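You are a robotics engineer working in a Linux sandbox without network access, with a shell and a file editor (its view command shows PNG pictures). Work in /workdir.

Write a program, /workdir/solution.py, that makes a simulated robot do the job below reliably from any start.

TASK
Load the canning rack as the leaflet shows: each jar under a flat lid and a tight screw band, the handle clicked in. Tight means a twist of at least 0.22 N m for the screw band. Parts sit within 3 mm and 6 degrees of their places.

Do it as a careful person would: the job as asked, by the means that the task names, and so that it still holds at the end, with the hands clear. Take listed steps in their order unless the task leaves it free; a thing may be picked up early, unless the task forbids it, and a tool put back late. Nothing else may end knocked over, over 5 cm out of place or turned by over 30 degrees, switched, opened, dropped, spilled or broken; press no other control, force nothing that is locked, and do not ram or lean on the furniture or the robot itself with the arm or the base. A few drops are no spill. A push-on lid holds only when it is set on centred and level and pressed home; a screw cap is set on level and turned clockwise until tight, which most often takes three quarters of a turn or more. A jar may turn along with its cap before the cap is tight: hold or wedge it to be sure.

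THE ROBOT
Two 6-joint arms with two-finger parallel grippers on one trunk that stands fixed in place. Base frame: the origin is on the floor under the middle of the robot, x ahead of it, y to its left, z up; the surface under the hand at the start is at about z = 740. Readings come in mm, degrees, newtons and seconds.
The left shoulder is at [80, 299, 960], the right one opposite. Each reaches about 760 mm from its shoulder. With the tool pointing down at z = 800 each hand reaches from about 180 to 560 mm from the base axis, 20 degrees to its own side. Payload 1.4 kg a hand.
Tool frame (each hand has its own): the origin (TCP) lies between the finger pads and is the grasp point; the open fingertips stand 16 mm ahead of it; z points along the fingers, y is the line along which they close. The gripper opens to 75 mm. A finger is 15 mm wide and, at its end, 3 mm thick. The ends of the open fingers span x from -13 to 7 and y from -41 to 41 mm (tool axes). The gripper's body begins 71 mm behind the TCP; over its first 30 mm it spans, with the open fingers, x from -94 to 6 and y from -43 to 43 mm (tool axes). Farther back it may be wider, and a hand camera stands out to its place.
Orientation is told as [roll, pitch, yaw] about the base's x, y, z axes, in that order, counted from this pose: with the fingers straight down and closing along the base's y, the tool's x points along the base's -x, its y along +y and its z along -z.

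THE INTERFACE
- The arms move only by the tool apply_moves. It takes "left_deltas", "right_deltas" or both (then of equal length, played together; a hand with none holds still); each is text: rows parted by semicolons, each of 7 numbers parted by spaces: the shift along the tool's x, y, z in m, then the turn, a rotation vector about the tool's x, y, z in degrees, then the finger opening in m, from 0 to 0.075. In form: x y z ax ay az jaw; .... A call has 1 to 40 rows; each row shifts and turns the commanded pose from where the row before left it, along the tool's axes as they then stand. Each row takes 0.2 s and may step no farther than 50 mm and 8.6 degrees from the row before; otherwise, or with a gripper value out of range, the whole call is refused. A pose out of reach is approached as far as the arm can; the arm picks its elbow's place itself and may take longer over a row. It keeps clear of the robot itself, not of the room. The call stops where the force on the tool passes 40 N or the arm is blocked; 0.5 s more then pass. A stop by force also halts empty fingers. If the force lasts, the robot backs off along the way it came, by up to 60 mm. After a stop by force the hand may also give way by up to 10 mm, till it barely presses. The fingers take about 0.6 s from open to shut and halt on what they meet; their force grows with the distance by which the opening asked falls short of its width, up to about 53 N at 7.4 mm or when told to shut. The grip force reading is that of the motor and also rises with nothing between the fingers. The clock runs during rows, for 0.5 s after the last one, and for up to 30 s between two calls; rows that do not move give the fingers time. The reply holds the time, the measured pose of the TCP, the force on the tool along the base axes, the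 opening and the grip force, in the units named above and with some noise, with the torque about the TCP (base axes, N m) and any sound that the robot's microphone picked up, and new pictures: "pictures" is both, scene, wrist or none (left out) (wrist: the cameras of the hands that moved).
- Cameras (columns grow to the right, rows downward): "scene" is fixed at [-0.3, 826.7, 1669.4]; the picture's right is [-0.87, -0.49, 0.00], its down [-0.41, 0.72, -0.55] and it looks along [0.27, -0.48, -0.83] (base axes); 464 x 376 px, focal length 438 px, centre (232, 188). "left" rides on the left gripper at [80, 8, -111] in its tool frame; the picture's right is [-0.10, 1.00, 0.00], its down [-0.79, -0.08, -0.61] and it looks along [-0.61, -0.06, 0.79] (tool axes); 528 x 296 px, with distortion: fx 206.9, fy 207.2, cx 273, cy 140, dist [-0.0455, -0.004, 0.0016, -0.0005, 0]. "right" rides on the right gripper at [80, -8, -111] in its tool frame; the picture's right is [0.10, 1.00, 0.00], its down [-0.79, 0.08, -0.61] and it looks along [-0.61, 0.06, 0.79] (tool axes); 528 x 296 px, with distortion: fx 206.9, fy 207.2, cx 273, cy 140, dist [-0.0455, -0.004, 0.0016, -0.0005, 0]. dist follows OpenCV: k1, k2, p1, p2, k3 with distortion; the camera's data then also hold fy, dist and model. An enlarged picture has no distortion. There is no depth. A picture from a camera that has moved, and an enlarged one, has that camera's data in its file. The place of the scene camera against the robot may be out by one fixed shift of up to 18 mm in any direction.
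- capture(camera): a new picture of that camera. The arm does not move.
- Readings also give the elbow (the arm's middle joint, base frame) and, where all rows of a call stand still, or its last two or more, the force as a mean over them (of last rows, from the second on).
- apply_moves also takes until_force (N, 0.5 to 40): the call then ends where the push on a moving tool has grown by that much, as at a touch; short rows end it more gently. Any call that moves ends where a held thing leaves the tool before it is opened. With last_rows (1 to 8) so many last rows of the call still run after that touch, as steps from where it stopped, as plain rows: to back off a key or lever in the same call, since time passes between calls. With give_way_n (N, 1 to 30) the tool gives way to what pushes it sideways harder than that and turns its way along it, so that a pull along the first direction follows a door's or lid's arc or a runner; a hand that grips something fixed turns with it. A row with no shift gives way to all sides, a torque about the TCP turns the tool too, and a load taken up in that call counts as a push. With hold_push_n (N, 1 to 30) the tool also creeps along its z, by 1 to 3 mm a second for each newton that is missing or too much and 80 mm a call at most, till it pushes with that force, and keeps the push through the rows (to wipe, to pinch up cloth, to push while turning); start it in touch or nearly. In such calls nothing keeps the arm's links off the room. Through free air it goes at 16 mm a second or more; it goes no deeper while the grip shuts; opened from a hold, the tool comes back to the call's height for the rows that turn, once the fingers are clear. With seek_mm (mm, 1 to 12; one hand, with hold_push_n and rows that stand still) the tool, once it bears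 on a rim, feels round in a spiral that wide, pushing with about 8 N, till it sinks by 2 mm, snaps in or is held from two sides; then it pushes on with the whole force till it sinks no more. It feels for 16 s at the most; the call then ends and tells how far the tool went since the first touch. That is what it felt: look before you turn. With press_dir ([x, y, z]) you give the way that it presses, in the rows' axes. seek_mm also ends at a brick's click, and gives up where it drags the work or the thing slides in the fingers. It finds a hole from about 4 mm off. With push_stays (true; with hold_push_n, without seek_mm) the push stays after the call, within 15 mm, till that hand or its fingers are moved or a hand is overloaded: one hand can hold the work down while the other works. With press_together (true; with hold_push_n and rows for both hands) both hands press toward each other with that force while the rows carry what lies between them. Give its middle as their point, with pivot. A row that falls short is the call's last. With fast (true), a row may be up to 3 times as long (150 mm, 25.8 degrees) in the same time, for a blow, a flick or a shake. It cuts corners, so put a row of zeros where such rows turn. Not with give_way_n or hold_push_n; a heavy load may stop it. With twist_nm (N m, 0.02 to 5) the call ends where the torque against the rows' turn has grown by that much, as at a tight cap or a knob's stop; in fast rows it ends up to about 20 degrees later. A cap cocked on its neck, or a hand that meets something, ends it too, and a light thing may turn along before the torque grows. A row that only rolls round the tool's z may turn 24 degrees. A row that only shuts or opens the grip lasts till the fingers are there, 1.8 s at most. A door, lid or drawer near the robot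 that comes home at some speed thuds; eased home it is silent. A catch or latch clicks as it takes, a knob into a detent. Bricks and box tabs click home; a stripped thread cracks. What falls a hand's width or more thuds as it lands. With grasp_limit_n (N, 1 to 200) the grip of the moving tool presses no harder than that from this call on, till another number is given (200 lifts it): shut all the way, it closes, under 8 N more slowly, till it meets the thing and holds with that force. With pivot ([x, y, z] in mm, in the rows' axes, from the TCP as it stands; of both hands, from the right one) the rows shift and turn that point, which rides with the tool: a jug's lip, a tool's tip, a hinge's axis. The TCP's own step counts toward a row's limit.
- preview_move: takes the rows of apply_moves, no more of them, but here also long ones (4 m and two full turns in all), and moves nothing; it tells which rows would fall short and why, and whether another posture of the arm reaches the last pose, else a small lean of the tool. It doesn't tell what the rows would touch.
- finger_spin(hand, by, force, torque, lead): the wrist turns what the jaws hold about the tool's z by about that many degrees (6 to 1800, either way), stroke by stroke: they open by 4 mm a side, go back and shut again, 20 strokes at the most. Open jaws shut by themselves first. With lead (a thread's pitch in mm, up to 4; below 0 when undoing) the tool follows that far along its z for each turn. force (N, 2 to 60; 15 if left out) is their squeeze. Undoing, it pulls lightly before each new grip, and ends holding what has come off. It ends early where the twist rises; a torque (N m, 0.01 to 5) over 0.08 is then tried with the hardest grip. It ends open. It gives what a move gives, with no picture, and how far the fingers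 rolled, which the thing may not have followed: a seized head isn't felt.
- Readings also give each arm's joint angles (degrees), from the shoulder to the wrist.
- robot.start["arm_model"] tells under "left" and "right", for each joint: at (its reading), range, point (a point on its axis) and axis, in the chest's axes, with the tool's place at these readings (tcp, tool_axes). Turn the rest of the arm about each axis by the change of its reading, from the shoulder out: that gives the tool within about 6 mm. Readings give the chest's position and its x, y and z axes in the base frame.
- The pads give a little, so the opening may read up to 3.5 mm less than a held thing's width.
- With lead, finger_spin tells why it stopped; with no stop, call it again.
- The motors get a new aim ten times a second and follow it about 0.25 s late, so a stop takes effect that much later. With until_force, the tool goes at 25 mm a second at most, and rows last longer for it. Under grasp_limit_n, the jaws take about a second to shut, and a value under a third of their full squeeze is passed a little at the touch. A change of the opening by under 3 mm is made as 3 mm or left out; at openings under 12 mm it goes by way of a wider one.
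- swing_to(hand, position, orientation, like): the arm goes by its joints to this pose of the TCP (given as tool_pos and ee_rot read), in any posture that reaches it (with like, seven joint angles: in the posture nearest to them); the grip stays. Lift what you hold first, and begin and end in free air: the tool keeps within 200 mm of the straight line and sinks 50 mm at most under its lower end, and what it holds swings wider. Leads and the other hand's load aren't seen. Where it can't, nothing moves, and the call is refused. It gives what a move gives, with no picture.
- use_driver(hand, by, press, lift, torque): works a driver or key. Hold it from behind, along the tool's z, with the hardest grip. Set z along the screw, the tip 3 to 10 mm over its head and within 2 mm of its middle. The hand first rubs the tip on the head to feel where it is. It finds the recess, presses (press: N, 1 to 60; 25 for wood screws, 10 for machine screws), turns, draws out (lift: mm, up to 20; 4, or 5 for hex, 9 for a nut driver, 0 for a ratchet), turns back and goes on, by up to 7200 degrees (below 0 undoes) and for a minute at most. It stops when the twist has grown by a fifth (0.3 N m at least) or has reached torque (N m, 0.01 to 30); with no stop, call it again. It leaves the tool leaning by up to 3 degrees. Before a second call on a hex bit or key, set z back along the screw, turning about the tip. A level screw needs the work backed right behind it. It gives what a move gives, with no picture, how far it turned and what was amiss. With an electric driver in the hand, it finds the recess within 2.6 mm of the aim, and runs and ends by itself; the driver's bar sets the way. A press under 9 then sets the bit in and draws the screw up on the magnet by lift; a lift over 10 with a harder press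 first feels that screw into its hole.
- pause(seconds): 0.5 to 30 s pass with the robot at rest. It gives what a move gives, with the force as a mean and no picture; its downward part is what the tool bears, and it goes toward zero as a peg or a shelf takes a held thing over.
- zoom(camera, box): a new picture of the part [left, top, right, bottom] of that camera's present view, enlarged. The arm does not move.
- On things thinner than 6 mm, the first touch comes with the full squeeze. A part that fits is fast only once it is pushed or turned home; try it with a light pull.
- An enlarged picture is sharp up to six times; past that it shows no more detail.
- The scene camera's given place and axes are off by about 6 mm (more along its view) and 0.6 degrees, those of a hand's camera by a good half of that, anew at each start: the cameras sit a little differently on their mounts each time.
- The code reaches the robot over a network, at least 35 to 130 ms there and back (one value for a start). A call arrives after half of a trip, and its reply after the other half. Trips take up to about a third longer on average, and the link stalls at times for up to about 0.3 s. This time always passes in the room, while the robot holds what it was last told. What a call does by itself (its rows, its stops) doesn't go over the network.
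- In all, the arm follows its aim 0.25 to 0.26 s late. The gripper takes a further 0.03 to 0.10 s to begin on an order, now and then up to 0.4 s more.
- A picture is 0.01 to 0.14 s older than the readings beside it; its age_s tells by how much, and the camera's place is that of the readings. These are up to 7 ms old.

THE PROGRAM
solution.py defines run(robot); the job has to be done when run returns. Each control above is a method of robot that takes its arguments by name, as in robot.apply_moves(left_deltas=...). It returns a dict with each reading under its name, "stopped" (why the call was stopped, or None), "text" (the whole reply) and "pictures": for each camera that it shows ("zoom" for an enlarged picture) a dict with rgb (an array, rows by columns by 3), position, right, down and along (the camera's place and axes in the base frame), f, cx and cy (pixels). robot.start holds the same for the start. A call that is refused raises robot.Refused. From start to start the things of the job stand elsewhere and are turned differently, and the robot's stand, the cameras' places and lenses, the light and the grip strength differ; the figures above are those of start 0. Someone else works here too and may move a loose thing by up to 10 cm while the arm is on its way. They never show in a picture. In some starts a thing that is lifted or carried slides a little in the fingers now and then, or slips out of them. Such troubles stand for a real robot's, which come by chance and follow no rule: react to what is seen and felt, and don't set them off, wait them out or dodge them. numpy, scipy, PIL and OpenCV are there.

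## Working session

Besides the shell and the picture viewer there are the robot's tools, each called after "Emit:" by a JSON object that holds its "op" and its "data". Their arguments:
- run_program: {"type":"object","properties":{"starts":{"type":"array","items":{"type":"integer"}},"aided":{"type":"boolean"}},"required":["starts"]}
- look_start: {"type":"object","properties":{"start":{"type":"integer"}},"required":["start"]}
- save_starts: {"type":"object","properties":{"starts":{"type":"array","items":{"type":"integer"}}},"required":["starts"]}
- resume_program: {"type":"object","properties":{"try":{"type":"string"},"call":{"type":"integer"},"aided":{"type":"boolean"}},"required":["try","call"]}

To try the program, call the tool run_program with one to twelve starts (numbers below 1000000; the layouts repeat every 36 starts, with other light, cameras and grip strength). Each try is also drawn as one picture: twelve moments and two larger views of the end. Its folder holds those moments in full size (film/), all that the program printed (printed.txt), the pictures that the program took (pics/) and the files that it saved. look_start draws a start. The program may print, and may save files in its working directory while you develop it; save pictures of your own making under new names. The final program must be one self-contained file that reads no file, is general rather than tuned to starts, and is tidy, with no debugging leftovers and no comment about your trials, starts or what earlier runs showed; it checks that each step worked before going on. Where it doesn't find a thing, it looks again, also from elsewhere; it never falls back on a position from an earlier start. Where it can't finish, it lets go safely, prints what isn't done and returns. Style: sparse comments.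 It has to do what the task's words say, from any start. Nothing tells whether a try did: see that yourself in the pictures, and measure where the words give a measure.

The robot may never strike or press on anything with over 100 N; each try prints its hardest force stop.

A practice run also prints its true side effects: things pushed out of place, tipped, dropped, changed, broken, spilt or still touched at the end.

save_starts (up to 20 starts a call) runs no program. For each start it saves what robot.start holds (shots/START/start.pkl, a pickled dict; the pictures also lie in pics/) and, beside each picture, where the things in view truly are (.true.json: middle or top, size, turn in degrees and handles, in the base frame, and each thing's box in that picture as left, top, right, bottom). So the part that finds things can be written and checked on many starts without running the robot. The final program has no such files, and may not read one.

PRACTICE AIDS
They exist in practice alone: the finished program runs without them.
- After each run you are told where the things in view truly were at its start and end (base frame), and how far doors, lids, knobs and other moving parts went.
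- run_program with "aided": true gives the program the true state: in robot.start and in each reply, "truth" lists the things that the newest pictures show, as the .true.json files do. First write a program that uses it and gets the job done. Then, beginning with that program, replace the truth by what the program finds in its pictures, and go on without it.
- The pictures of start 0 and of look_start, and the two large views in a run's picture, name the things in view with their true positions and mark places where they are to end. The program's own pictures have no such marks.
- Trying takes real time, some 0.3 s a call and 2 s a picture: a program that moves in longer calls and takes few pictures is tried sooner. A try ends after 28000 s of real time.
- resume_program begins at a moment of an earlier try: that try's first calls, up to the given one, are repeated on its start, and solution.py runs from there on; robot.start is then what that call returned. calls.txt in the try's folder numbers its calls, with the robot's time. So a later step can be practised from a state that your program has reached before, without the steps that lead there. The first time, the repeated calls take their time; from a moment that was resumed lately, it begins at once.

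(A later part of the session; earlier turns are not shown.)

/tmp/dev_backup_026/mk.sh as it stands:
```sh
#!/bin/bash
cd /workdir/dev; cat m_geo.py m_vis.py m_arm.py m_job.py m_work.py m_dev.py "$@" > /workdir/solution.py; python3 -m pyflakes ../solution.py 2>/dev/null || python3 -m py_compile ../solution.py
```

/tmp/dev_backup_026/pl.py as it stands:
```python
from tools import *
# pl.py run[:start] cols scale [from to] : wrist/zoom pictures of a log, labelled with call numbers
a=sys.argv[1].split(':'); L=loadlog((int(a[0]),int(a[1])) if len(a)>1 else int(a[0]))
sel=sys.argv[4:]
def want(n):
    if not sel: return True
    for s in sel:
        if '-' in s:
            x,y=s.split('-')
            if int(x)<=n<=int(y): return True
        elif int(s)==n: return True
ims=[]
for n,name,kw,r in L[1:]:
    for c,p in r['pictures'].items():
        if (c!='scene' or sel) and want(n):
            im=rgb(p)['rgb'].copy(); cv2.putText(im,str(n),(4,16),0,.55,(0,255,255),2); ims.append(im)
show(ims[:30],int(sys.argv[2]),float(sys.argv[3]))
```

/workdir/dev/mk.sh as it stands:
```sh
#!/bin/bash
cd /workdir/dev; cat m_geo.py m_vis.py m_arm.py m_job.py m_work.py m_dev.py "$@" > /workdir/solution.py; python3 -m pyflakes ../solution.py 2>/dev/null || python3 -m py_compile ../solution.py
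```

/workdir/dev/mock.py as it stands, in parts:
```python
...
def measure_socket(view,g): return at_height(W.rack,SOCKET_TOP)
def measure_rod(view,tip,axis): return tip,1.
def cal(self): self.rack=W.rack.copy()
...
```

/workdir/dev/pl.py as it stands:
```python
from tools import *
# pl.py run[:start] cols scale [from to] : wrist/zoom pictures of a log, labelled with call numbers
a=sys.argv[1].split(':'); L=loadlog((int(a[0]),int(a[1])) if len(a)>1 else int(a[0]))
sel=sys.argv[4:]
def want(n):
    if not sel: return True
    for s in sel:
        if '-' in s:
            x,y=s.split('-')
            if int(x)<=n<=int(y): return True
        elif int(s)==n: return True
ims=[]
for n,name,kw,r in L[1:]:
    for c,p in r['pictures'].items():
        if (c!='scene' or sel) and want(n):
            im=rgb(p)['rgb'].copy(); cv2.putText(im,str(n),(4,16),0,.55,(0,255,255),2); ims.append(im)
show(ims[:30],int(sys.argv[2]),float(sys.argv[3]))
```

```bash
cd /workdir/dev; sed -i 's/def measure_rod(view,tip,axis): return tip,1./def measure_rod(view,top,tip): return tip,1./' mock.py; export OMP_NUM_THREADS=1 OPENBLAS_NUM_THREADS=1; (timeout 560 python3 mock.py 26 29 30 2 3 17 18 16 23 22 25 31 2>&1 | cut -c1-170); grep -E "####|TROUBLE|put down" /tmp/mock/notes.txt | cut -c1-110 | head -60; awk '/####/{s=$2} $3=="travel" && $5>0 {print s, $0}' /tmp/mock/notes.txt | head -40
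```

```text
26 clock 1014 calls 523 cpu 10 in rack [6, 6, 6, 1] elbow [ 24.  25. 142. -31.  76. -14. 451.  -1.] 42.0
29 clock 902 calls 459 cpu 9 in rack [6, 6, 6, 1] elbow [-14.  -5. 146.  40.  85.  73. 407.   1.] 43.0
30 clock 1025 calls 546 cpu 10 in rack [6, 6, 6, 1] elbow [ 25.  27. 133. -17.  79. -15. 475.  -1.] 39.0
Not done, as the handle does not go into its socket. Still left: the handle to click in.
2 clock 1081 calls 626 cpu 10 in rack [6, 6, 6, 0] elbow [  8.  -5. 132.  14.  90.  -0.  21.   1.] 36.0
3 clock 881 calls 449 cpu 9 in rack [6, 6, 6, 1] elbow [  1.  15. 129.  25.  90.  -0.  78.   1.] 44.0
17 clock 870 calls 443 cpu 9 in rack [6, 6, 6, 1] elbow [-11.   3. 136.  41.  95.  88. 390.   1.] 44.0
Not done, as the handle does not go into its socket. Still left: the handle to click in.
18 clock 1127 calls 630 cpu 12 in rack [6, 6, 6, 0] elbow [ 10.  10. 141. -19.  90.   0. 464.   1.] 42.0
16 clock 1046 calls 553 cpu 13 in rack [6, 6, 6, 1] elbow [ 34.  30. 136. -33.  90.  -0. 479.  -1.] 41.0
23 clock 916 calls 462 cpu 9 in rack [6, 6, 6, 1] elbow [ 26.   6. 146. -19.  90.  -0. 162.   1.] 44.0
22 clock 891 calls 452 cpu 10 in rack [6, 6, 6, 1] elbow [ 32.  -0. 147.  -4.  78. -16. 257.   1.] 43.0
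25 clock 882 calls 450 cpu 9 in rack [6, 6, 6, 1] elbow [  8. -10. 141.   2.  90.  -0.  26.   1.] 42.0
Not done, as the handle does not go into its socket. Still left: the handle to click in.
31 clock 1028 calls 562 cpu 10 in rack [6, 6, 6, 0] elbow [-11.  -5. 145.  14.  90.   0. 398.   1.] 42.0
######## 26
223 253s put down lid [351.0 -75.0 772.3] [0.55 -0.02 -0.15]
256 296s put down lid [351.5 -75.0 772.0] [0.55 -0.02 -0.15]
485 626s put down band [396.2 -117.5 764.0] [0.4 0.1 -2.3]
567 750s put down band [396.2 -117.5 764.0] [0.3 0.2 -2.5]
649 875s put down band [396.0 -117.5 764.0] [0.5 -0.2 -2.5]
######## 29
######## 30
233 267s put down lid [368.0 -70.0 772.3] [0.37 0.25 -0.09]
266 310s put down lid [368.3 -69.7 772.0] [0.41 0.19 -0.09]
508 630s put down band [410.0 -115.0 764.0] [0.5 -0.1 -2.2]
596 762s put down band [410.0 -115.0 764.0] [0.5 -0.1 -2.2]
678 886s put down band [410.0 -115.0 764.0] [0.5 -0.2 -2.4]
######## 2
629 787s put down band [410.0 -15.0 764.0] [0.4 0.2 -2.3]
729 925s TROUBLE the handle does not go into its socket
749 945s TROUBLE the handle does not go into its socket
769 966s TROUBLE the handle does not go into its socket
789 986s TROUBLE the handle does not go into its socket
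809 1006s TROUBLE the handle does not go into its socket
829 1026s TROUBLE the handle does not go into its socket
849 1047s TROUBLE the handle does not go into its socket
869 1067s TROUBLE the handle does not go into its socket
875 1075s put down handle [588.8 423.9 911.0] [2.3 0.3 -0.5]
######## 3
######## 17
######## 18
169 191s put down jar [348.0 448.0 824.0] [0.0 0.3 -5.5]
748 969s TROUBLE the handle does not go into its socket
768 990s TROUBLE the handle does not go into its socket
788 1010s TROUBLE the handle does not go into its socket
808 1030s TROUBLE the handle does not go into its socket
828 1051s TROUBLE the handle does not go into its socket
848 1071s TROUBLE the handle does not go into its socket
868 1091s TROUBLE the handle does not go into its socket
888 1112s TROUBLE the handle does not go into its socket
894 1120s put down handle [608.9 465.0 911.0] [2.4 0.5 -1.1]
######## 16
159 189s put down jar [386.0 395.0 824.0] [-0.6 0.1 -5.3]
273 321s put down lid [368.0 -20.0 772.3] [0.41 0.22 0.03]
520 657s put down band [410.0 -65.0 764.0] [0.5 -0.1 -2.3]
603 782s put down band [410.0 -65.0 764.0] [0.5 -0.1 -2.3]
685 907s put down band [410.0 -65.0 764.0] [0.5 -0.1 -2.4]
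######## 23
582 778s put down band [369.0 -66.5 764.0] [0.4 0.3 -2.1]
######## 22
######## 25
######## 31
647 875s TROUBLE the handle does not go into its socket
667 895s TROUBLE the handle does not go into its socket
687 915s TROUBLE the handle does not go into its socket
707 934s TROUBLE the handle does not go into its socket
727 954s TROUBLE the handle does not go into its socket
747 974s TROUBLE the handle does not go into its socket
767 994s TROUBLE the handle does not go into its socket
787 1013s TROUBLE the handle does not go into its socket
793 1022s put down handle [547.1 560.4 911.0] [1.9 0.8 -2.7]
26 35 26s travel 7 11.88 [24.0 12.0]
26 57 57s travel 7 1.30 [24.0 12.0]
29 35 26s travel 7 0.05 [24.0 12.0]
17 35 26s travel 7 3.13 [24.0 12.0]
18 658 837s travel 8 10.06 [11.9 12.0]
```

```bash
cd /workdir/dev; awk '/####/{s=$2} s==2 && $1>=715 && $1<=730' /tmp/mock/notes.txt | cut -c1-120; awk '/####/{s=$2} s==26 && $1>=25 && $1<=60' /tmp/mock/notes.txt | cut -c1-120; awk '/####/{s=$2} s==18 && $1>=650 && $1<=665' /tmp/mock/notes.txt | cut -c1-120;  grep -h " down \[" ../runs/03[12]*/notes.txt | grep -E "True|False" | cut -d' ' -f3- | head -16
```

```text
715 909s socket [0.00 0.00 0.00]
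715 909s travel 1 0.00 [20.0 12.0]
718 911s rod 30.02 [0.00 0.00 0.00] 1.00 False
727 922s land [0.00 0.00 0.00] [-1.0 0.2 -4.3] -27.95
728 924s down [-23.1 1.8 -28.0] False
729 925s TROUBLE the handle does not go into its socket
25 16s scan ((jar [366.0 560.0 824.0] 0.80) (jar [487.0 530.0 824.0] 0.80) (jar [408.0 474.0 824.0] 0.80) (jar [488.0 43
25 16s travel 1 0.00 [24.0 12.0]
28 18s scan ((jar [366.0 560.0 824.0] 0.80) (jar [487.0 530.0 824.0] 0.80) (jar [408.0 474.0 824.0] 0.80) (jar [488.0 43
28 18s == 5 (0 0 0 0 0 0)
28 18s travel 1 0.00 [24.0 12.0]
31 21s pick left jar [570.0 560.0 824.0] (22.03 27.01 30)
33 24s at [0.1 0.4 1.5] 61.31
34 25s width 54.50
35 26s travel 7 11.88 [24.0 12.0]
38 31s hold [-11.0 -0.0 -9.3] [-7.6 1.1 -15.1] 0.45 [3.0 9.9 0.1]
39 31s track 15 [0.00 0.00 0.00] 747.00
45 40s over ring [-0.5 -0.8 6.9]
46 42s in ring [-0.7 -1.1 -13.0]
47 43s down [-0.2 -0.1 -3.0]
50 46s == 0 (0 0 0 0 0 1)
50 46s travel 4 0.00 [18.8 12.0]
53 51s pick left jar [487.0 530.0 824.0] (5.00 28.31 15)
55 54s at [0.27 0.12 1.27] 70.81
56 55s width 54.50
57 57s travel 7 1.30 [24.0 12.0]
60 61s hold [-5.0 0.0 -12.3] [-5.4 0.7 -16.5] 0.38 [-0.7 3.7 0.1]
658 837s travel 8 10.06 [11.9 12.0]
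661 845s pick left band [664.3 60.3 764.0] (45.79 -6.86 46)
663 847s at [0.3 -0.4 1.7] 54.28
664 848s width 53.50
665 850s travel 1 0.00 [19.6 12.0]
down [-9.3 2.6 -20.2] False
down [-10.9 2.4 -20.8] False
down [-0.5 0.4 -23.0] False
down [-0.9 1.0 -21.1] False
down [-3.4 0.6 -21.0] False
down [-8.0 0.7 -22.1] False
down [-6.2 0.4 -20.4] False
down [-1.5 0.6 -21.8] False
down [-26.7 10.4 -25.7] False
down [-19.4 7.3 -26.6] False
down [-31.6 10.0 -26.9] False
down [-31.2 12.1 -27.2] False
down [-24.0 5.8 -29.0] False
down [-18.6 9.1 -30.5] False
down [-24.3 12.0 -29.2] False
down [-24.8 11.2 -28.9] False
```

```bash
cd /workdir/dev; mkdir -p old/s033; cp m_*.py old/s033/; ./mk.sh
```

```text
(no output)
```

Emit:
{"op": "run_program", "data": {"starts": [32,33,34,35,62,65,66,74,39,53,54,52]}}

```text
start 32: the program ran to its end; ended at 1116 s after 749 calls; force stops 0; side effects: none; picture: runs/034_start32/film.png
truly, at the start (base frame, mm): canning rack middle [453.0, 201.0, 759.0], turned -88.0 degrees; filled jelly jar middle [294.0, 618.0, 787.0], turned 93.0 degrees; flat jar lid middle [318.0, -20.0, 770.0], turned 180.0 degrees; filled jelly jar middle [340.0, 509.0, 787.0], turned -135.0 degrees; flat jar lid middle [318.0, -110.0, 770.0], turned 180.0 degrees; filled jelly jar middle [303.0, 424.0, 787.0], turned -2.0 degrees; flat jar lid middle [318.0, -200.0, 770.0], turned 180.0 degrees; filled jelly jar middle [482.0, 596.0, 787.0], turned -60.0 degrees; flat jar lid middle [402.0, -20.0, 770.0], turned 180.0 degrees; filled jelly jar middle [506.0, 495.0, 787.0], turned 111.0 degrees; flat jar lid middle [402.0, -110.0, 770.0], turned 180.0 degrees; filled jelly jar middle [461.0, 411.0, 787.0], turned -112.0 degrees;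 flat jar lid middle [402.0, -200.0, 770.0], turned 180.0 degrees; screw band middle [481.0, 13.0, 757.0], turned -120.0 degrees; screw band middle [455.0, -113.0, 757.0], turned -21.0 degrees; screw band middle [486.0, -200.0, 757.0], turned 180.0 degrees
truly, at the end (base frame, mm): canning rack middle [452.0, 201.0, 759.0], turned -88.0 degrees; filled jelly jar middle [448.0, 288.0, 784.0], turned 142.0 degrees; flat jar lid middle [380.0, 157.0, 821.0], turned -58.0 degrees; filled jelly jar middle [381.0, 157.0, 784.0], turned -97.0 degrees; flat jar lid middle [456.0, 118.0, 821.0], turned -38.0 degrees; filled jelly jar middle [375.0, 241.0, 784.0], turned 68.0 degrees; flat jar lid middle [525.0, 247.0, 821.0], turned -6.0 degrees; filled jelly jar middle [528.0, 161.0, 784.0], turned 4.0 degrees; flat jar lid middle [448.0, 287.0, 821.0], turned -36.0 degrees; filled jelly jar middle [525.0, 247.0, 784.0], turned -165.0 degrees; flat jar lid middle [375.0, 240.0, 821.0], turned -43.0 degrees; filled jelly jar middle [456.0, 118.0, 784.0], turned -73.0 degrees; flat jar lid middle [528.0, 161.0, 821.0], turned -25.0 degrees; screw band middle [448.0, 288.0, 818.0], turned 10.0 degrees; screw band middle [456.0, 118.0, 818.0], turned 83.0 degrees; screw band middle [528.0, 161.0, 818.0], turned -38.0 degrees

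start 33: the program ran to its end; ended at 894 s after 639 calls; force stops 0; side effects: none; picture: runs/034_start33/film.png
truly, at the start (base frame, mm): canning rack middle [433.0, 284.0, 759.0], turned -177.0 degrees; filled jelly jar middle [365.0, 681.0, 787.0], turned -5.0 degrees; flat jar lid middle [367.0, 78.0, 770.0], turned 178.0 degrees; filled jelly jar middle [397.0, 593.0, 787.0], turned -103.0 degrees; flat jar lid middle [364.0, -12.0, 770.0], turned 178.0 degrees; filled jelly jar middle [361.0, 507.0, 787.0], turned -126.0 degrees; flat jar lid middle [362.0, -102.0, 770.0], turned 178.0 degrees; filled jelly jar middle [543.0, 733.0, 787.0], turned -98.0 degrees; flat jar lid middle [451.0, 75.0, 770.0], turned 178.0 degrees; filled jelly jar middle [494.0, 590.0, 787.0], turned -93.0 degrees; flat jar lid middle [448.0, -15.0, 770.0], turned 178.0 degrees; filled jelly jar middle [474.0, 508.0, 787.0], turned 67.0 degrees; flat jar lid middle [446.0, -105.0, 770.0], turned 178.0 degrees; screw band middle [495.0, 26.0, 757.0], turned 99.0 degrees; screw band middle [362.0, 26.0, 757.0], turned 100.0 degrees; screw band middle [506.0, -74.0, 757.0], turned -40.0 degrees
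truly, at the end (base frame, mm): canning rack middle [433.0, 284.0, 759.0], turned -177.0 degrees; filled jelly jar middle [471.0, 361.0, 784.0], turned 51.0 degrees; flat jar lid middle [350.0, 278.0, 821.0], turned -120.0 degrees; filled jelly jar middle [388.0, 354.0, 784.0], turned -136.0 degrees; flat jar lid middle [387.0, 355.0, 821.0], turned -97.0 degrees; filled jelly jar middle [350.0, 278.0, 784.0], turned -179.0 degrees; flat jar lid middle [480.0, 214.0, 821.0], turned -26.0 degrees; filled jelly jar middle [519.0, 287.0, 784.0], turned -28.0 degrees; flat jar lid middle [396.0, 209.0, 821.0], turned -54.0 degrees; filled jelly jar middle [480.0, 214.0, 784.0], turned -24.0 degrees; flat jar lid middle [471.0, 361.0, 821.0], turned 7.0 degrees; filled jelly jar middle [396.0, 208.0, 784.0], turned 140.0 degrees; flat jar lid middle [519.0, 287.0, 821.0], turned -26.0 degrees; screw band middle [480.0, 214.0, 818.0], turned -134.0 degrees; screw band middle [471.0, 361.0, 818.0], turned -104.0 degrees; screw band middle [519.0, 287.0, 818.0], turned 103.0 degrees
Not done, as a band is out of reach. Still left: 2 bands to screw tight, the handle to click in.

start 34: the program ran to its end; ended at 1707 s after 1270 calls; force stops 0; side effects: none; picture: runs/034_start34/film.png
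truly, at the start (base frame, mm): canning rack middle [421.0, 159.0, 759.0], turned -90.0 degrees; filled jelly jar middle [310.0, 544.0, 787.0], turned 66.0 degrees; flat jar lid middle [318.0, -70.0, 770.0], turned 180.0 degrees; filled jelly jar middle [409.0, 492.0, 787.0], turned -39.0 degrees; flat jar lid middle [318.0, -160.0, 770.0], turned 180.0 degrees; filled jelly jar middle [340.0, 360.0, 787.0], turned -80.0 degrees; flat jar lid middle [318.0, -250.0, 770.0], turned 180.0 degrees; filled jelly jar middle [500.0, 582.0, 787.0], turned -92.0 degrees; flat jar lid middle [402.0, -70.0, 770.0], turned 180.0 degrees; filled jelly jar middle [504.0, 464.0, 787.0], turned -28.0 degrees; flat jar lid middle [402.0, -160.0, 770.0], turned 180.0 degrees; filled jelly jar middle [482.0, 339.0, 787.0], turned -17.0 degrees; flat jar lid middle [402.0, -250.0, 770.0], turned 180.0 degrees; screw band middle [497.0, -18.0, 757.0], turned -177.0 degrees; screw band middle [362.0, -248.0, 757.0], turned 47.0 degrees; screw band middle [478.0, -149.0, 757.0], turned -173.0 degrees
truly, at the end (base frame, mm): canning rack middle [421.0, 159.0, 759.0], turned -90.0 degrees; filled jelly jar middle [350.0, 116.0, 784.0], turned -120.0 degrees; flat jar lid middle [421.0, 246.0, 821.0], turned -17.0 degrees; filled jelly jar middle [421.0, 246.0, 784.0], turned 31.0 degrees; flat jar lid middle [496.0, 204.0, 821.0], turned -14.0 degrees; filled jelly jar middle [349.0, 203.0, 784.0], turned 29.0 degrees; flat jar lid middle [348.0, 203.0, 821.0], turned -8.0 degrees; filled jelly jar middle [496.0, 116.0, 784.0], turned -22.0 degrees; flat jar lid middle [423.0, 76.0, 821.0], turned -52.0 degrees; filled jelly jar middle [496.0, 204.0, 784.0], turned 54.0 degrees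; flat jar lid middle [496.0, 116.0, 821.0], turned -26.0 degrees; filled jelly jar middle [423.0, 76.0, 784.0], turned 120.0 degrees; flat jar lid middle [349.0, 116.0, 821.0], turned 127.0 degrees; screw band middle [350.0, 116.0, 818.0], turned 38.0 degrees; screw band middle [496.0, 116.0, 818.0], turned 173.0 degrees; screw band middle [496.0, 204.0, 818.0], turned -34.0 degrees

start 35: the program ran to its end; ended at 1581 s after 1161 calls; force stops 0; side effects: none; picture: runs/034_start35/film.png
truly, at the start (base frame, mm): canning rack middle [518.0, 177.0, 759.0], turned -94.0 degrees; filled jelly jar middle [379.0, 628.0, 787.0], turned 125.0 degrees; flat jar lid middle [368.0, -20.0, 770.0], turned 180.0 degrees; filled jelly jar middle [383.0, 531.0, 787.0], turned -77.0 degrees; flat jar lid middle [368.0, -110.0, 770.0], turned 180.0 degrees; filled jelly jar middle [406.0, 412.0, 787.0], turned -83.0 degrees; flat jar lid middle [368.0, -200.0, 770.0], turned -180.0 degrees; filled jelly jar middle [570.0, 695.0, 768.0], turned 3.0 degrees; flat jar lid middle [452.0, -20.0, 770.0], turned 180.0 degrees; filled jelly jar middle [539.0, 498.0, 787.0], turned -120.0 degrees; flat jar lid middle [452.0, -110.0, 770.0], turned 180.0 degrees; filled jelly jar middle [536.0, 394.0, 787.0], turned -106.0 degrees; flat jar lid middle [452.0, -200.0, 770.0], turned 180.0 degrees; screw band middle [329.0, -22.0, 757.0], turned 26.0 degrees; screw band middle [509.0, -124.0, 757.0], turned 150.0 degrees; screw band middle [322.0, -197.0, 755.0], turned 149.0 degrees
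truly, at the end (base frame, mm): canning rack middle [515.0, 178.0, 759.0], turned -94.0 degrees; filled jelly jar middle [511.0, 93.0, 784.0], turned -61.0 degrees; flat jar lid middle [441.0, 141.0, 821.0], turned -70.0 degrees; filled jelly jar middle [523.0, 263.0, 784.0], turned -13.0 degrees; flat jar lid middle [511.0, 93.0, 821.0], turned 94.0 degrees; filled jelly jar middle [441.0, 141.0, 784.0], turned -8.0 degrees; flat jar lid middle [586.0, 128.0, 821.0], turned -10.0 degrees; filled jelly jar middle [445.0, 225.0, 784.0], turned -130.0 degrees; flat jar lid middle [523.0, 263.0, 821.0], turned -44.0 degrees; filled jelly jar middle [586.0, 129.0, 784.0], turned 1.0 degrees; flat jar lid middle [593.0, 213.0, 821.0], turned 25.0 degrees; filled jelly jar middle [592.0, 214.0, 784.0], turned 43.0 degrees; flat jar lid middle [445.0, 225.0, 821.0], turned -68.0 degrees; screw band middle [511.0, 93.0, 818.0], turned -106.0 degrees; screw band middle [586.0, 129.0, 818.0], turned -57.0 degrees; screw band middle [592.0, 214.0, 818.0], turned 16.0 degrees

start 62: the program ran to its end; ended at 1269 s after 854 calls; force stops 0; side effects: none; picture: runs/034_start62/film.png
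truly, at the start (base frame, mm): canning rack middle [479.0, 139.0, 759.0], turned -89.0 degrees; filled jelly jar middle [366.0, 560.0, 787.0], turned -142.0 degrees; flat jar lid middle [351.0, -75.0, 770.0], turned -176.0 degrees; filled jelly jar middle [570.0, 560.0, 787.0], turned 175.0 degrees; flat jar lid middle [357.0, -165.0, 770.0], turned -176.0 degrees; filled jelly jar middle [487.0, 530.0, 787.0], turned 171.0 degrees; flat jar lid middle [362.0, -255.0, 770.0], turned -176.0 degrees; filled jelly jar middle [408.0, 474.0, 787.0], turned 98.0 degrees; flat jar lid middle [435.0, -70.0, 770.0], turned -176.0 degrees; filled jelly jar middle [488.0, 439.0, 787.0], turned 20.0 degrees; flat jar lid middle [441.0, -160.0, 770.0], turned -176.0 degrees; filled jelly jar middle [437.0, 354.0, 787.0], turned 91.0 degrees; flat jar lid middle [446.0, -250.0, 770.0], turned -176.0 degrees; screw band middle [506.0, -79.0, 757.0], turned -172.0 degrees; screw band middle [506.0, -159.0, 757.0], turned -73.0 degrees; screw band middle [357.0, -123.0, 757.0], turned -59.0 degrees
truly, at the end (base frame, mm): canning rack middle [478.0, 139.0, 759.0], turned -89.0 degrees; filled jelly jar middle [477.0, 226.0, 784.0], turned -91.0 degrees; flat jar lid middle [477.0, 226.0, 821.0], turned -17.0 degrees; filled jelly jar middle [552.0, 96.0, 784.0], turned -1.0 degrees; flat jar lid middle [553.0, 184.0, 821.0], turned 5.0 degrees; filled jelly jar middle [553.0, 184.0, 784.0], turned -106.0 degrees; flat jar lid middle [406.0, 183.0, 821.0], turned 121.0 degrees; filled jelly jar middle [406.0, 98.0, 784.0], turned 124.0 degrees; flat jar lid middle [480.0, 55.0, 821.0], turned -58.0 degrees; filled jelly jar middle [480.0, 56.0, 784.0], turned 78.0 degrees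; flat jar lid middle [552.0, 96.0, 821.0], turned 84.0 degrees; filled jelly jar middle [405.0, 183.0, 784.0], turned -95.0 degrees; flat jar lid middle [407.0, 98.0, 821.0], turned 7.0 degrees; screw band middle [480.0, 56.0, 818.0], turned -61.0 degrees; screw band middle [553.0, 184.0, 818.0], turned 73.0 degrees; screw band middle [477.0, 226.0, 818.0], turned 97.0 degrees

start 65: the program ran to its end; ended at 1268 s after 867 calls; force stops 0; side effects: none; picture: runs/034_start65/film.png
truly, at the start (base frame, mm): canning rack middle [328.0, 250.0, 759.0], turned -87.0 degrees; filled jelly jar middle [272.0, 688.0, 787.0], turned -31.0 degrees; flat jar lid middle [200.0, 25.0, 770.0], turned -178.0 degrees; filled jelly jar middle [242.0, 586.0, 787.0], turned 85.0 degrees; flat jar lid middle [202.0, -65.0, 770.0], turned -178.0 degrees; filled jelly jar middle [189.0, 447.0, 787.0], turned 139.0 degrees; flat jar lid middle [205.0, -155.0, 770.0], turned -178.0 degrees; filled jelly jar middle [410.0, 639.0, 787.0], turned -100.0 degrees; flat jar lid middle [283.0, 27.0, 770.0], turned -178.0 degrees; filled jelly jar middle [340.0, 550.0, 787.0], turned 20.0 degrees; flat jar lid middle [286.0, -63.0, 770.0], turned -178.0 degrees; filled jelly jar middle [319.0, 457.0, 787.0], turned 81.0 degrees; flat jar lid middle [289.0, -153.0, 770.0], turned -178.0 degrees; screw band middle [365.0, -71.0, 757.0], turned 113.0 degrees; screw band middle [248.0, -157.0, 757.0], turned -26.0 degrees; screw band middle [373.0, -150.0, 757.0], turned -178.0 degrees
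truly, at the end (base frame, mm): canning rack middle [328.0, 250.0, 759.0], turned -87.0 degrees; filled jelly jar middle [400.0, 298.0, 784.0], turned 0.0 degrees; flat jar lid middle [334.0, 167.0, 821.0], turned -95.0 degrees; filled jelly jar middle [322.0, 336.0, 784.0], turned 144.0 degrees; flat jar lid middle [251.0, 287.0, 821.0], turned 76.0 degrees; filled jelly jar middle [251.0, 287.0, 784.0], turned -4.0 degrees; flat jar lid middle [256.0, 205.0, 821.0], turned -95.0 degrees; filled jelly jar middle [404.0, 213.0, 784.0], turned -40.0 degrees; flat jar lid middle [401.0, 298.0, 821.0], turned -37.0 degrees; filled jelly jar middle [334.0, 167.0, 784.0], turned 45.0 degrees; flat jar lid middle [404.0, 214.0, 821.0], turned -16.0 degrees; filled jelly jar middle [256.0, 205.0, 784.0], turned 139.0 degrees; flat jar lid middle [323.0, 336.0, 821.0], turned 2.0 degrees; screw band middle [322.0, 336.0, 818.0], turned -87.0 degrees; screw band middle [256.0, 205.0, 818.0], turned 32.0 degrees; screw band middle [334.0, 167.0, 818.0], turned -51.0 degrees

start 66: the program ran to its end; ended at 1398 s after 948 calls; force stops 0; side effects: none; picture: runs/034_start66/film.png
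truly, at the start (base frame, mm): canning rack middle [517.0, 160.0, 759.0], turned -7.0 degrees; filled jelly jar middle [365.0, 583.0, 787.0], turned -89.0 degrees; flat jar lid middle [368.0, -70.0, 770.0], turned 180.0 degrees; filled jelly jar middle [400.0, 459.0, 787.0], turned 138.0 degrees; flat jar lid middle [368.0, -160.0, 770.0], turned 180.0 degrees; filled jelly jar middle [408.0, 375.0, 787.0], turned -81.0 degrees; flat jar lid middle [368.0, -250.0, 770.0], turned 180.0 degrees; filled jelly jar middle [481.0, 590.0, 787.0], turned -165.0 degrees; flat jar lid middle [452.0, -70.0, 770.0], turned 180.0 degrees; filled jelly jar middle [512.0, 474.0, 787.0], turned -105.0 degrees; flat jar lid middle [452.0, -160.0, 770.0], turned 180.0 degrees; filled jelly jar middle [508.0, 374.0, 787.0], turned 69.0 degrees; flat jar lid middle [452.0, -250.0, 770.0], turned 180.0 degrees; screw band middle [536.0, -70.0, 757.0], turned 180.0 degrees; screw band middle [490.0, -159.0, 757.0], turned -68.0 degrees; screw band middle [369.0, -200.0, 757.0], turned 126.0 degrees
truly, at the end (base frame, mm): canning rack middle [515.0, 160.0, 759.0], turned -7.0 degrees; filled jelly jar middle [466.0, 93.0, 784.0], turned -45.0 degrees; flat jar lid middle [466.0, 92.0, 821.0], turned -41.0 degrees; filled jelly jar middle [482.0, 240.0, 784.0], turned -130.0 degrees; flat jar lid middle [549.0, 80.0, 821.0], turned 62.0 degrees; filled jelly jar middle [431.0, 172.0, 784.0], turned -3.0 degrees; flat jar lid middle [431.0, 172.0, 821.0], turned -72.0 degrees; filled jelly jar middle [600.0, 148.0, 784.0], turned 22.0 degrees; flat jar lid middle [566.0, 229.0, 821.0], turned 92.0 degrees; filled jelly jar middle [549.0, 81.0, 784.0], turned 46.0 degrees; flat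 jar lid middle [600.0, 148.0, 821.0], turned 75.0 degrees; filled jelly jar middle [566.0, 229.0, 784.0], turned -76.0 degrees; flat jar lid middle [482.0, 239.0, 821.0], turned 8.0 degrees; screw band middle [549.0, 81.0, 818.0], turned 22.0 degrees; screw band middle [600.0, 148.0, 818.0], turned 176.0 degrees; screw band middle [566.0, 229.0, 818.0], turned 41.0 degrees

start 74: the program ran to its end; ended at 1398 s after 994 calls; force stops 0; side effects: none; picture: runs/034_start74/film.png
truly, at the start (base frame, mm): canning rack middle [579.0, 256.0, 759.0], turned 96.0 degrees; filled jelly jar middle [379.0, 559.0, 787.0], turned -67.0 degrees; flat jar lid middle [368.0, 30.0, 770.0], turned -180.0 degrees; filled jelly jar middle [508.0, 549.0, 787.0], turned -74.0 degrees; flat jar lid middle [368.0, -60.0, 770.0], turned -180.0 degrees; filled jelly jar middle [383.0, 461.0, 787.0], turned -80.0 degrees; flat jar lid middle [368.0, -150.0, 770.0], turned -180.0 degrees; filled jelly jar middle [558.0, 662.0, 787.0], turned -119.0 degrees; flat jar lid middle [452.0, 30.0, 770.0], turned 180.0 degrees; filled jelly jar middle [453.0, 639.0, 787.0], turned 2.0 degrees; flat jar lid middle [452.0, -60.0, 770.0], turned 180.0 degrees; filled jelly jar middle [520.0, 446.0, 787.0], turned -121.0 degrees; flat jar lid middle [452.0, -150.0, 770.0], turned 180.0 degrees; screw band middle [412.0, 36.0, 757.0], turned 41.0 degrees; screw band middle [516.0, -29.0, 757.0], turned -95.0 degrees; screw band middle [407.0, -143.0, 757.0], turned 140.0 degrees
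truly, at the end (base frame, mm): canning rack middle [578.0, 256.0, 759.0], turned 96.0 degrees; filled jelly jar middle [510.0, 206.0, 784.0], turned -6.0 degrees; flat jar lid middle [500.0, 289.0, 821.0], turned -60.0 degrees; filled jelly jar middle [587.0, 173.0, 784.0], turned 68.0 degrees; flat jar lid middle [510.0, 206.0, 821.0], turned -34.0 degrees; filled jelly jar middle [500.0, 289.0, 784.0], turned 3.0 degrees; flat jar lid middle [645.0, 307.0, 821.0], turned 149.0 degrees; filled jelly jar middle [656.0, 221.0, 784.0], turned 93.0 degrees; flat jar lid middle [568.0, 338.0, 821.0], turned 67.0 degrees; filled jelly jar middle [645.0, 307.0, 784.0], turned -87.0 degrees; flat jar lid middle [588.0, 173.0, 821.0], turned 31.0 degrees; filled jelly jar middle [568.0, 339.0, 784.0], turned 74.0 degrees; flat jar lid middle [656.0, 220.0, 821.0], turned 100.0 degrees; screw band middle [587.0, 173.0, 818.0], turned -136.0 degrees; screw band middle [645.0, 307.0, 818.0], turned -118.0 degrees; screw band middle [510.0, 206.0, 818.0], turned -90.0 degrees

start 39: the program ran to its end; ended at 1086 s after 742 calls; force stops 0; side effects: none; picture: runs/034_start39/film.png
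truly, at the start (base frame, mm): canning rack middle [413.0, 254.0, 759.0], turned 89.0 degrees; filled jelly jar middle [242.0, 687.0, 787.0], turned -59.0 degrees; flat jar lid middle [218.0, 30.0, 770.0], turned 180.0 degrees; filled jelly jar middle [230.0, 567.0, 787.0], turned -16.0 degrees; flat jar lid middle [218.0, -60.0, 770.0], turned 180.0 degrees; filled jelly jar middle [306.0, 448.0, 787.0], turned 4.0 degrees; flat jar lid middle [218.0, -150.0, 770.0], turned 180.0 degrees; filled jelly jar middle [458.0, 651.0, 787.0], turned 84.0 degrees; flat jar lid middle [302.0, 30.0, 770.0], turned 180.0 degrees; filled jelly jar middle [360.0, 552.0, 787.0], turned 17.0 degrees; flat jar lid middle [302.0, -60.0, 770.0], turned 180.0 degrees; filled jelly jar middle [392.0, 461.0, 787.0], turned 175.0 degrees; flat jar lid middle [302.0, -150.0, 770.0], turned 180.0 degrees; screw band middle [350.0, 27.0, 757.0], turned 80.0 degrees; screw band middle [386.0, -60.0, 757.0], turned 180.0 degrees; screw band middle [403.0, -137.0, 757.0], turned -2.0 degrees
truly, at the end (base frame, mm): canning rack middle [412.0, 254.0, 759.0], turned 89.0 degrees; filled jelly jar middle [487.0, 293.0, 784.0], turned -7.0 degrees; flat jar lid middle [412.0, 340.0, 821.0], turned -62.0 degrees; filled jelly jar middle [413.0, 340.0, 784.0], turned 32.0 degrees; flat jar lid middle [338.0, 297.0, 821.0], turned -60.0 degrees; filled jelly jar middle [336.0, 215.0, 784.0], turned 73.0 degrees; flat jar lid middle [336.0, 215.0, 821.0], turned -64.0 degrees; filled jelly jar middle [483.0, 210.0, 784.0], turned 140.0 degrees; flat jar lid middle [411.0, 170.0, 821.0], turned -84.0 degrees; filled jelly jar middle [338.0, 297.0, 784.0], turned 92.0 degrees; flat jar lid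 middle [488.0, 293.0, 821.0], turned -7.0 degrees; filled jelly jar middle [411.0, 170.0, 784.0], turned -162.0 degrees; flat jar lid middle [483.0, 210.0, 821.0], turned -21.0 degrees; screw band middle [338.0, 297.0, 818.0], turned -128.0 degrees; screw band middle [336.0, 215.0, 818.0], turned -37.0 degrees; screw band middle [411.0, 170.0, 818.0], turned 121.0 degrees

start 53: the program ran to its end; ended at 1161 s after 814 calls; force stops 0; side effects: none; picture: runs/034_start53/film.png
truly, at the start (base frame, mm): canning rack middle [385.0, 292.0, 759.0], turned -78.0 degrees; filled jelly jar middle [290.0, 690.0, 787.0], turned 180.0 degrees; flat jar lid middle [244.0, 80.0, 770.0], turned 180.0 degrees; filled jelly jar middle [290.0, 600.0, 787.0], turned -130.0 degrees; flat jar lid middle [244.0, -10.0, 770.0], turned 180.0 degrees; filled jelly jar middle [298.0, 491.0, 787.0], turned 119.0 degrees; flat jar lid middle [244.0, -100.0, 770.0], turned 180.0 degrees; filled jelly jar middle [377.0, 723.0, 787.0], turned 174.0 degrees; flat jar lid middle [328.0, 80.0, 770.0], turned 180.0 degrees; filled jelly jar middle [451.0, 577.0, 787.0], turned -21.0 degrees; flat jar lid middle [328.0, -10.0, 770.0], turned 180.0 degrees; filled jelly jar middle [410.0, 486.0, 787.0], turned 73.0 degrees; flat jar lid middle [328.0, -100.0, 770.0], turned 180.0 degrees; screw band middle [403.0, 100.0, 757.0], turned -9.0 degrees; screw band middle [375.0, -94.0, 757.0], turned 129.0 degrees; screw band middle [255.0, -54.0, 757.0], turned -2.0 degrees
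truly, at the end (base frame, mm): canning rack middle [385.0, 292.0, 759.0], turned -79.0 degrees; filled jelly jar middle [403.0, 209.0, 784.0], turned -128.0 degrees; flat jar lid middle [323.0, 237.0, 821.0], turned -19.0 degrees; filled jelly jar middle [322.0, 237.0, 784.0], turned -70.0 degrees; flat jar lid middle [403.0, 209.0, 821.0], turned -28.0 degrees; filled jelly jar middle [305.0, 318.0, 784.0], turned -160.0 degrees; flat jar lid middle [305.0, 318.0, 821.0], turned 5.0 degrees; filled jelly jar middle [466.0, 263.0, 784.0], turned 127.0 degrees; flat jar lid middle [370.0, 377.0, 821.0], turned -10.0 degrees; filled jelly jar middle [450.0, 347.0, 784.0], turned 56.0 degrees; flat jar lid middle [450.0, 346.0, 821.0], turned -16.0 degrees; filled jelly jar middle [370.0, 377.0, 784.0], turned 179.0 degrees; flat jar lid middle [466.0, 263.0, 821.0], turned -163.0 degrees; screw band middle [305.0, 318.0, 818.0], turned 135.0 degrees; screw band middle [370.0, 377.0, 818.0], turned -69.0 degrees; screw band middle [322.0, 237.0, 818.0], turned 164.0 degrees

start 54: the program ran to its end; ended at 1254 s after 894 calls; force stops 0; side effects: none; picture: runs/034_start54/film.png
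truly, at the start (base frame, mm): canning rack middle [532.0, 246.0, 759.0], turned 6.0 degrees; filled jelly jar middle [404.0, 686.0, 787.0], turned 166.0 degrees; flat jar lid middle [371.0, 41.0, 770.0], turned 177.0 degrees; filled jelly jar middle [356.0, 574.0, 787.0], turned -168.0 degrees; flat jar lid middle [367.0, -49.0, 770.0], turned 177.0 degrees; filled jelly jar middle [348.0, 448.0, 787.0], turned -138.0 degrees; flat jar lid middle [362.0, -139.0, 770.0], turned 177.0 degrees; filled jelly jar middle [557.0, 741.0, 768.0], turned 177.0 degrees; flat jar lid middle [454.0, 37.0, 770.0], turned 177.0 degrees; filled jelly jar middle [490.0, 550.0, 787.0], turned 20.0 degrees; flat jar lid middle [450.0, -52.0, 770.0], turned 177.0 degrees; filled jelly jar middle [536.0, 452.0, 787.0], turned -14.0 degrees; flat jar lid middle [446.0, -142.0, 770.0], turned 177.0 degrees; screw band middle [502.0, 65.0, 757.0], turned 0.0 degrees; screw band middle [529.0, -37.0, 757.0], turned -72.0 degrees; screw band middle [416.0, 34.0, 757.0], turned -109.0 degrees
truly, at the end (base frame, mm): canning rack middle [530.0, 246.0, 759.0], turned 6.0 degrees; filled jelly jar middle [615.0, 253.0, 784.0], turned 76.0 degrees; flat jar lid middle [445.0, 237.0, 821.0], turned -58.0 degrees; filled jelly jar middle [498.0, 169.0, 784.0], turned -117.0 degrees; flat jar lid middle [478.0, 314.0, 821.0], turned -26.0 degrees; filled jelly jar middle [478.0, 314.0, 784.0], turned -54.0 degrees; flat jar lid middle [581.0, 176.0, 821.0], turned 22.0 degrees; filled jelly jar middle [445.0, 238.0, 784.0], turned 45.0 degrees; flat jar lid middle [498.0, 170.0, 821.0], turned -87.0 degrees; filled jelly jar middle [564.0, 326.0, 784.0], turned 90.0 degrees; flat jar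 lid middle [564.0, 325.0, 821.0], turned -26.0 degrees; filled jelly jar middle [582.0, 176.0, 784.0], turned 137.0 degrees; flat jar lid middle [614.0, 253.0, 821.0], turned -179.0 degrees; screw band middle [564.0, 326.0, 818.0], turned 122.0 degrees; screw band middle [615.0, 253.0, 818.0], turned -88.0 degrees; screw band middle [498.0, 169.0, 818.0], turned -2.0 degrees

start 52: the program ran to its end; ended at 1407 s after 984 calls; force stops 0; side effects: none; picture: runs/034_start52/film.png
truly, at the start (base frame, mm): canning rack middle [515.0, 195.0, 759.0], turned -90.0 degrees; filled jelly jar middle [365.0, 681.0, 768.0], turned -6.0 degrees; flat jar lid middle [368.0, -20.0, 770.0], turned 180.0 degrees; filled jelly jar middle [348.0, 552.0, 787.0], turned 73.0 degrees; flat jar lid middle [368.0, -110.0, 770.0], turned 180.0 degrees; filled jelly jar middle [386.0, 395.0, 787.0], turned -167.0 degrees; flat jar lid middle [368.0, -200.0, 770.0], turned 180.0 degrees; filled jelly jar middle [505.0, 613.0, 787.0], turned 159.0 degrees; flat jar lid middle [452.0, -20.0, 770.0], turned 180.0 degrees; filled jelly jar middle [481.0, 483.0, 787.0], turned 17.0 degrees; flat jar lid middle [452.0, -110.0, 770.0], turned 180.0 degrees; filled jelly jar middle [476.0, 393.0, 787.0], turned 67.0 degrees; flat jar lid middle [452.0, -200.0, 770.0], turned 180.0 degrees; screw band middle [540.0, -86.0, 757.0], turned -3.0 degrees; screw band middle [448.0, -154.0, 757.0], turned 60.0 degrees; screw band middle [456.0, 22.0, 757.0], turned 151.0 degrees
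truly, at the end (base frame, mm): canning rack middle [515.0, 195.0, 759.0], turned -90.0 degrees; filled jelly jar middle [441.0, 239.0, 784.0], turned -132.0 degrees; flat jar lid middle [442.0, 154.0, 821.0], turned -51.0 degrees; filled jelly jar middle [515.0, 278.0, 784.0], turned 156.0 degrees; flat jar lid middle [515.0, 111.0, 821.0], turned -50.0 degrees; filled jelly jar middle [442.0, 154.0, 784.0], turned -104.0 degrees; flat jar lid middle [589.0, 150.0, 821.0], turned 48.0 degrees; filled jelly jar middle [588.0, 151.0, 784.0], turned -64.0 degrees; flat jar lid middle [515.0, 278.0, 821.0], turned 15.0 degrees; filled jelly jar middle [589.0, 239.0, 784.0], turned 124.0 degrees; flat jar lid middle [589.0, 239.0, 821.0], turned 20.0 degrees; filled jelly jar middle [515.0, 112.0, 784.0], turned 126.0 degrees; flat jar lid middle [441.0, 239.0, 821.0], turned -93.0 degrees; screw band middle [588.0, 151.0, 818.0], turned -159.0 degrees; screw band middle [589.0, 239.0, 818.0], turned -116.0 degrees; screw band middle [515.0, 112.0, 818.0], turned 27.0 degrees
```

```bash
cd /workdir/runs; for s in 32 33 34 35 62 65 66 74 39 53 54 52; do echo "#### $s $(grep -c ' land ' 034_start$s/notes.txt) lands, pinches $(grep -c ' pinch ' 034_start$s/notes.txt), tight $(grep -c ' tight ' 034_start$s/notes.txt), $(grep -c 'heard: snap' 034_start$s/notes.txt) snap; $(tail -1 034_start$s/notes.txt)"; grep -E "TROUBLE|review|!!|draw nearer|lay down" 034_start$s/notes.txt | grep -v "heard: snap" | cut -c1-190 | head -14; done
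```

```text
#### 32 1 lands, pinches 0, tight 6, 1 snap; 749 1116s end (5 5 5 5 5 5) True
#### 33 0 lands, pinches 0, tight 4, 0 snap; 639 894s end (5 5 3 3 5 5) False
600 849s TROUBLE a band is out of reach
605 854s TROUBLE a band is out of reach
610 859s TROUBLE a band is out of reach
615 865s TROUBLE a band is out of reach
620 870s TROUBLE a band is out of reach
625 876s TROUBLE a band is out of reach
630 881s TROUBLE a band is out of reach
635 886s TROUBLE a band is out of reach
#### 34 38 lands, pinches 0, tight 7, 1 snap; 1270 1707s end (5 5 5 5 5 5) True
144 !! apply_moves stopped in row 4 (left hand): the held thing left the tool; the commanded pose is now the measured one ['stopped in row 4 (left hand): the held thing left the tool; the co
145 180s TROUBLE the left arm stopped: stopped in row 4 (left hand): the held thing left the tool; the commanded pose is now the measured one
680 943s review 3 3 (3)
680 943s TROUBLE the band can't be lined up with its jar
697 956s review 3 3 (3)
697 956s TROUBLE the band can't be lined up with its jar
1027 1423s TROUBLE the handle does not go into its socket
1126 1544s TROUBLE the handle does not go into its socket
1163 1584s TROUBLE the handle does not go into its socket
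1200 1624s TROUBLE the handle does not go into its socket
1220 1646s TROUBLE the handle does not go into its socket
#### 35 2 lands, pinches 2, tight 6, 1 snap; 1161 1581s end (5 5 5 5 5 5) True
200 247s TROUBLE the fingers missed the jar
211 262s lay down 10 [375.3 545.9 775.7]
672 887s TROUBLE no band could be brought within reach
713 929s review 4 3 (3)
713 929s TROUBLE the band can't be lined up with its jar
730 942s review 4 3 (3)
730 942s TROUBLE the band can't be lined up with its jar
914 1218s draw nearer right [689.2 -97.9 758.7]
925 1232s draw nearer right [663.7 -113.1 763.0]
#### 62 3 lands, pinches 0, tight 6, 1 snap; 854 1269s end (5 5 5 5 5 5) True
#### 65 2 lands, pinches 0, tight 6, 1 snap; 867 1268s end (5 5 5 5 5 5) True
703 1030s review 2 3 (3)
703 1030s TROUBLE the band can't be lined up with its jar
720 1044s review 2 3 (3)
720 1044s TROUBLE the band can't be lined up with its jar
#### 66 2 lands, pinches 2, tight 6, 1 snap; 948 1398s end (5 5 5 5 5 5) True
319 !! apply_moves stopped in row 1 (left hand): the held thing left the tool; the commanded pose is now the measured one ['stopped in row 1 (left hand): the held thing left the tool; the co
320 430s TROUBLE the left arm stopped: stopped in row 1 (left hand): the held thing left the tool; the commanded pose is now the measured one
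802 1177s draw nearer right [682.3 -165.6 759.8]
816 1196s draw nearer right [656.5 -177.7 764.5]
#### 74 3 lands, pinches 2, tight 6, 1 snap; 994 1398s end (5 5 5 5 5 5) True
404 !! apply_moves stopped in row 1 (left hand): the held thing left the tool; the commanded pose is now the measured one ['stopped in row 1 (left hand): the held thing left the tool; the co
405 500s TROUBLE the left arm stopped: stopped in row 1 (left hand): the held thing left the tool; the commanded pose is now the measured one
539 !! apply_moves None ["left hand out of reach, approached as far as the arm can: row 1 (row 1: the arm can't take that pose from this posture; short by 0.0 mm and 3.0 degrees)"]
550 !! apply_moves None ["left hand out of reach, approached as far as the arm can: row 1 (row 1: the arm can't take that pose from this posture; short by 0.0 mm and 3.0 degrees)"]
622 !! apply_moves None ["left hand out of reach, approached as far as the arm can: row 1 (row 1: the arm can't take that pose from this posture; short by 0.0 mm and 3.0 degrees)"]
740 992s draw nearer right [708.9 -45.8 753.5]
839 1153s draw nearer right [724.3 -102.8 753.2]
854 1183s draw nearer right [705.4 -120.0 753.2]
#### 39 3 lands, pinches 1, tight 6, 1 snap; 742 1086s end (5 5 5 5 5 5) True
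#### 53 3 lands, pinches 0, tight 6, 1 snap; 814 1161s end (5 5 5 5 5 5) True
#### 54 2 lands, pinches 1, tight 6, 1 snap; 894 1254s end (5 5 5 5 5 5) True
228 276s lay down 10 [431.9 552.1 776.6]
#### 52 1 lands, pinches 2, tight 6, 1 snap; 984 1407s end (5 5 5 5 5 5) True
213 262s lay down 10 [367.8 473.8 781.3]
286 !! apply_moves stopped in row 1 (left hand): the held thing left the tool; the commanded pose is now the measured one ['stopped in row 1 (left hand): the held thing left the tool; the co
287 370s TROUBLE the left arm stopped: stopped in row 1 (left hand): the held thing left the tool; the commanded pose is now the measured one
830 1174s draw nearer right [670.1 -26.1 761.7]
839 1196s draw nearer right [652.4 -48.1 764.6]
848 1207s draw nearer right [637.9 -69.3 764.7]
858 1220s draw nearer right [624.2 -88.0 764.4]
```

```bash
cd /workdir/dev; awk '$1>=590 && $1<=606 || (/identify/ && p) {print; p=1} $1>606 && $1<2000 {p=0}' ../runs/034_start33/notes.txt | cut -c1-250 | head -30; grep " scan " ../runs/034_start33/notes.txt | grep band | tail -2 | cut -c1-600; grep "pick .* band" ../runs/034_start33/notes.txt; python3 pl.py 34:33 3 0.9 596-606
```

```text
592 836s scan ((band [675.4 59.1 761.0] 0.44) (band [663.6 -28.1 761.0] 0.32) (band [465.5 -239.4 761.0] 0.36))
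592 836s travel 1 0.00 [24.0 12.0]
594 840s travel 1 0.00 [24.0 12.0]
   identify band [690.4 55.2 755.4] [15.0 -3.9 -5.6] share 0.54/0.5 lean [1.3 17.2 0.0]
597 846s travel 1 0.00 [18.6 12.0]
   identify band [673.7 61.5 760.5] [-16.7 6.3 5.1] share 0.99/0.5 lean [0.4 13.9 0.9]
600 849s TROUBLE a band is out of reach
602 852s == 2 (5 5 3 3 5 5)
602 852s travel 1 0.00 [24.0 12.0]
   identify band [673.8 61.4 760.8] [-16.5 6.2 5.5] share 1.00/0.5 lean [0.4 13.9 0.9]
605 854s TROUBLE a band is out of reach
589 833s scan ((band [675.4 59.1 761.0] 0.44) (band [663.6 -28.1 761.0] 0.32))
592 836s scan ((band [675.4 59.1 761.0] 0.44) (band [663.6 -28.1 761.0] 0.32) (band [465.5 -239.4 761.0] 0.36))
290 364s pick left band [502.0 -78.9 766.0] (24.00 -40.13 34)
359 471s pick left band [492.4 22.3 765.0] (8.82 -31.91 15)
426 576s pick left band [359.0 23.6 765.3] (2.25 -57.49 10)
496 688s pick right band [706.9 -145.9 755.1] (39.75 13.63 46)
514 719s pick left band [494.8 23.8 765.0] (9.77 -32.60 15)
```

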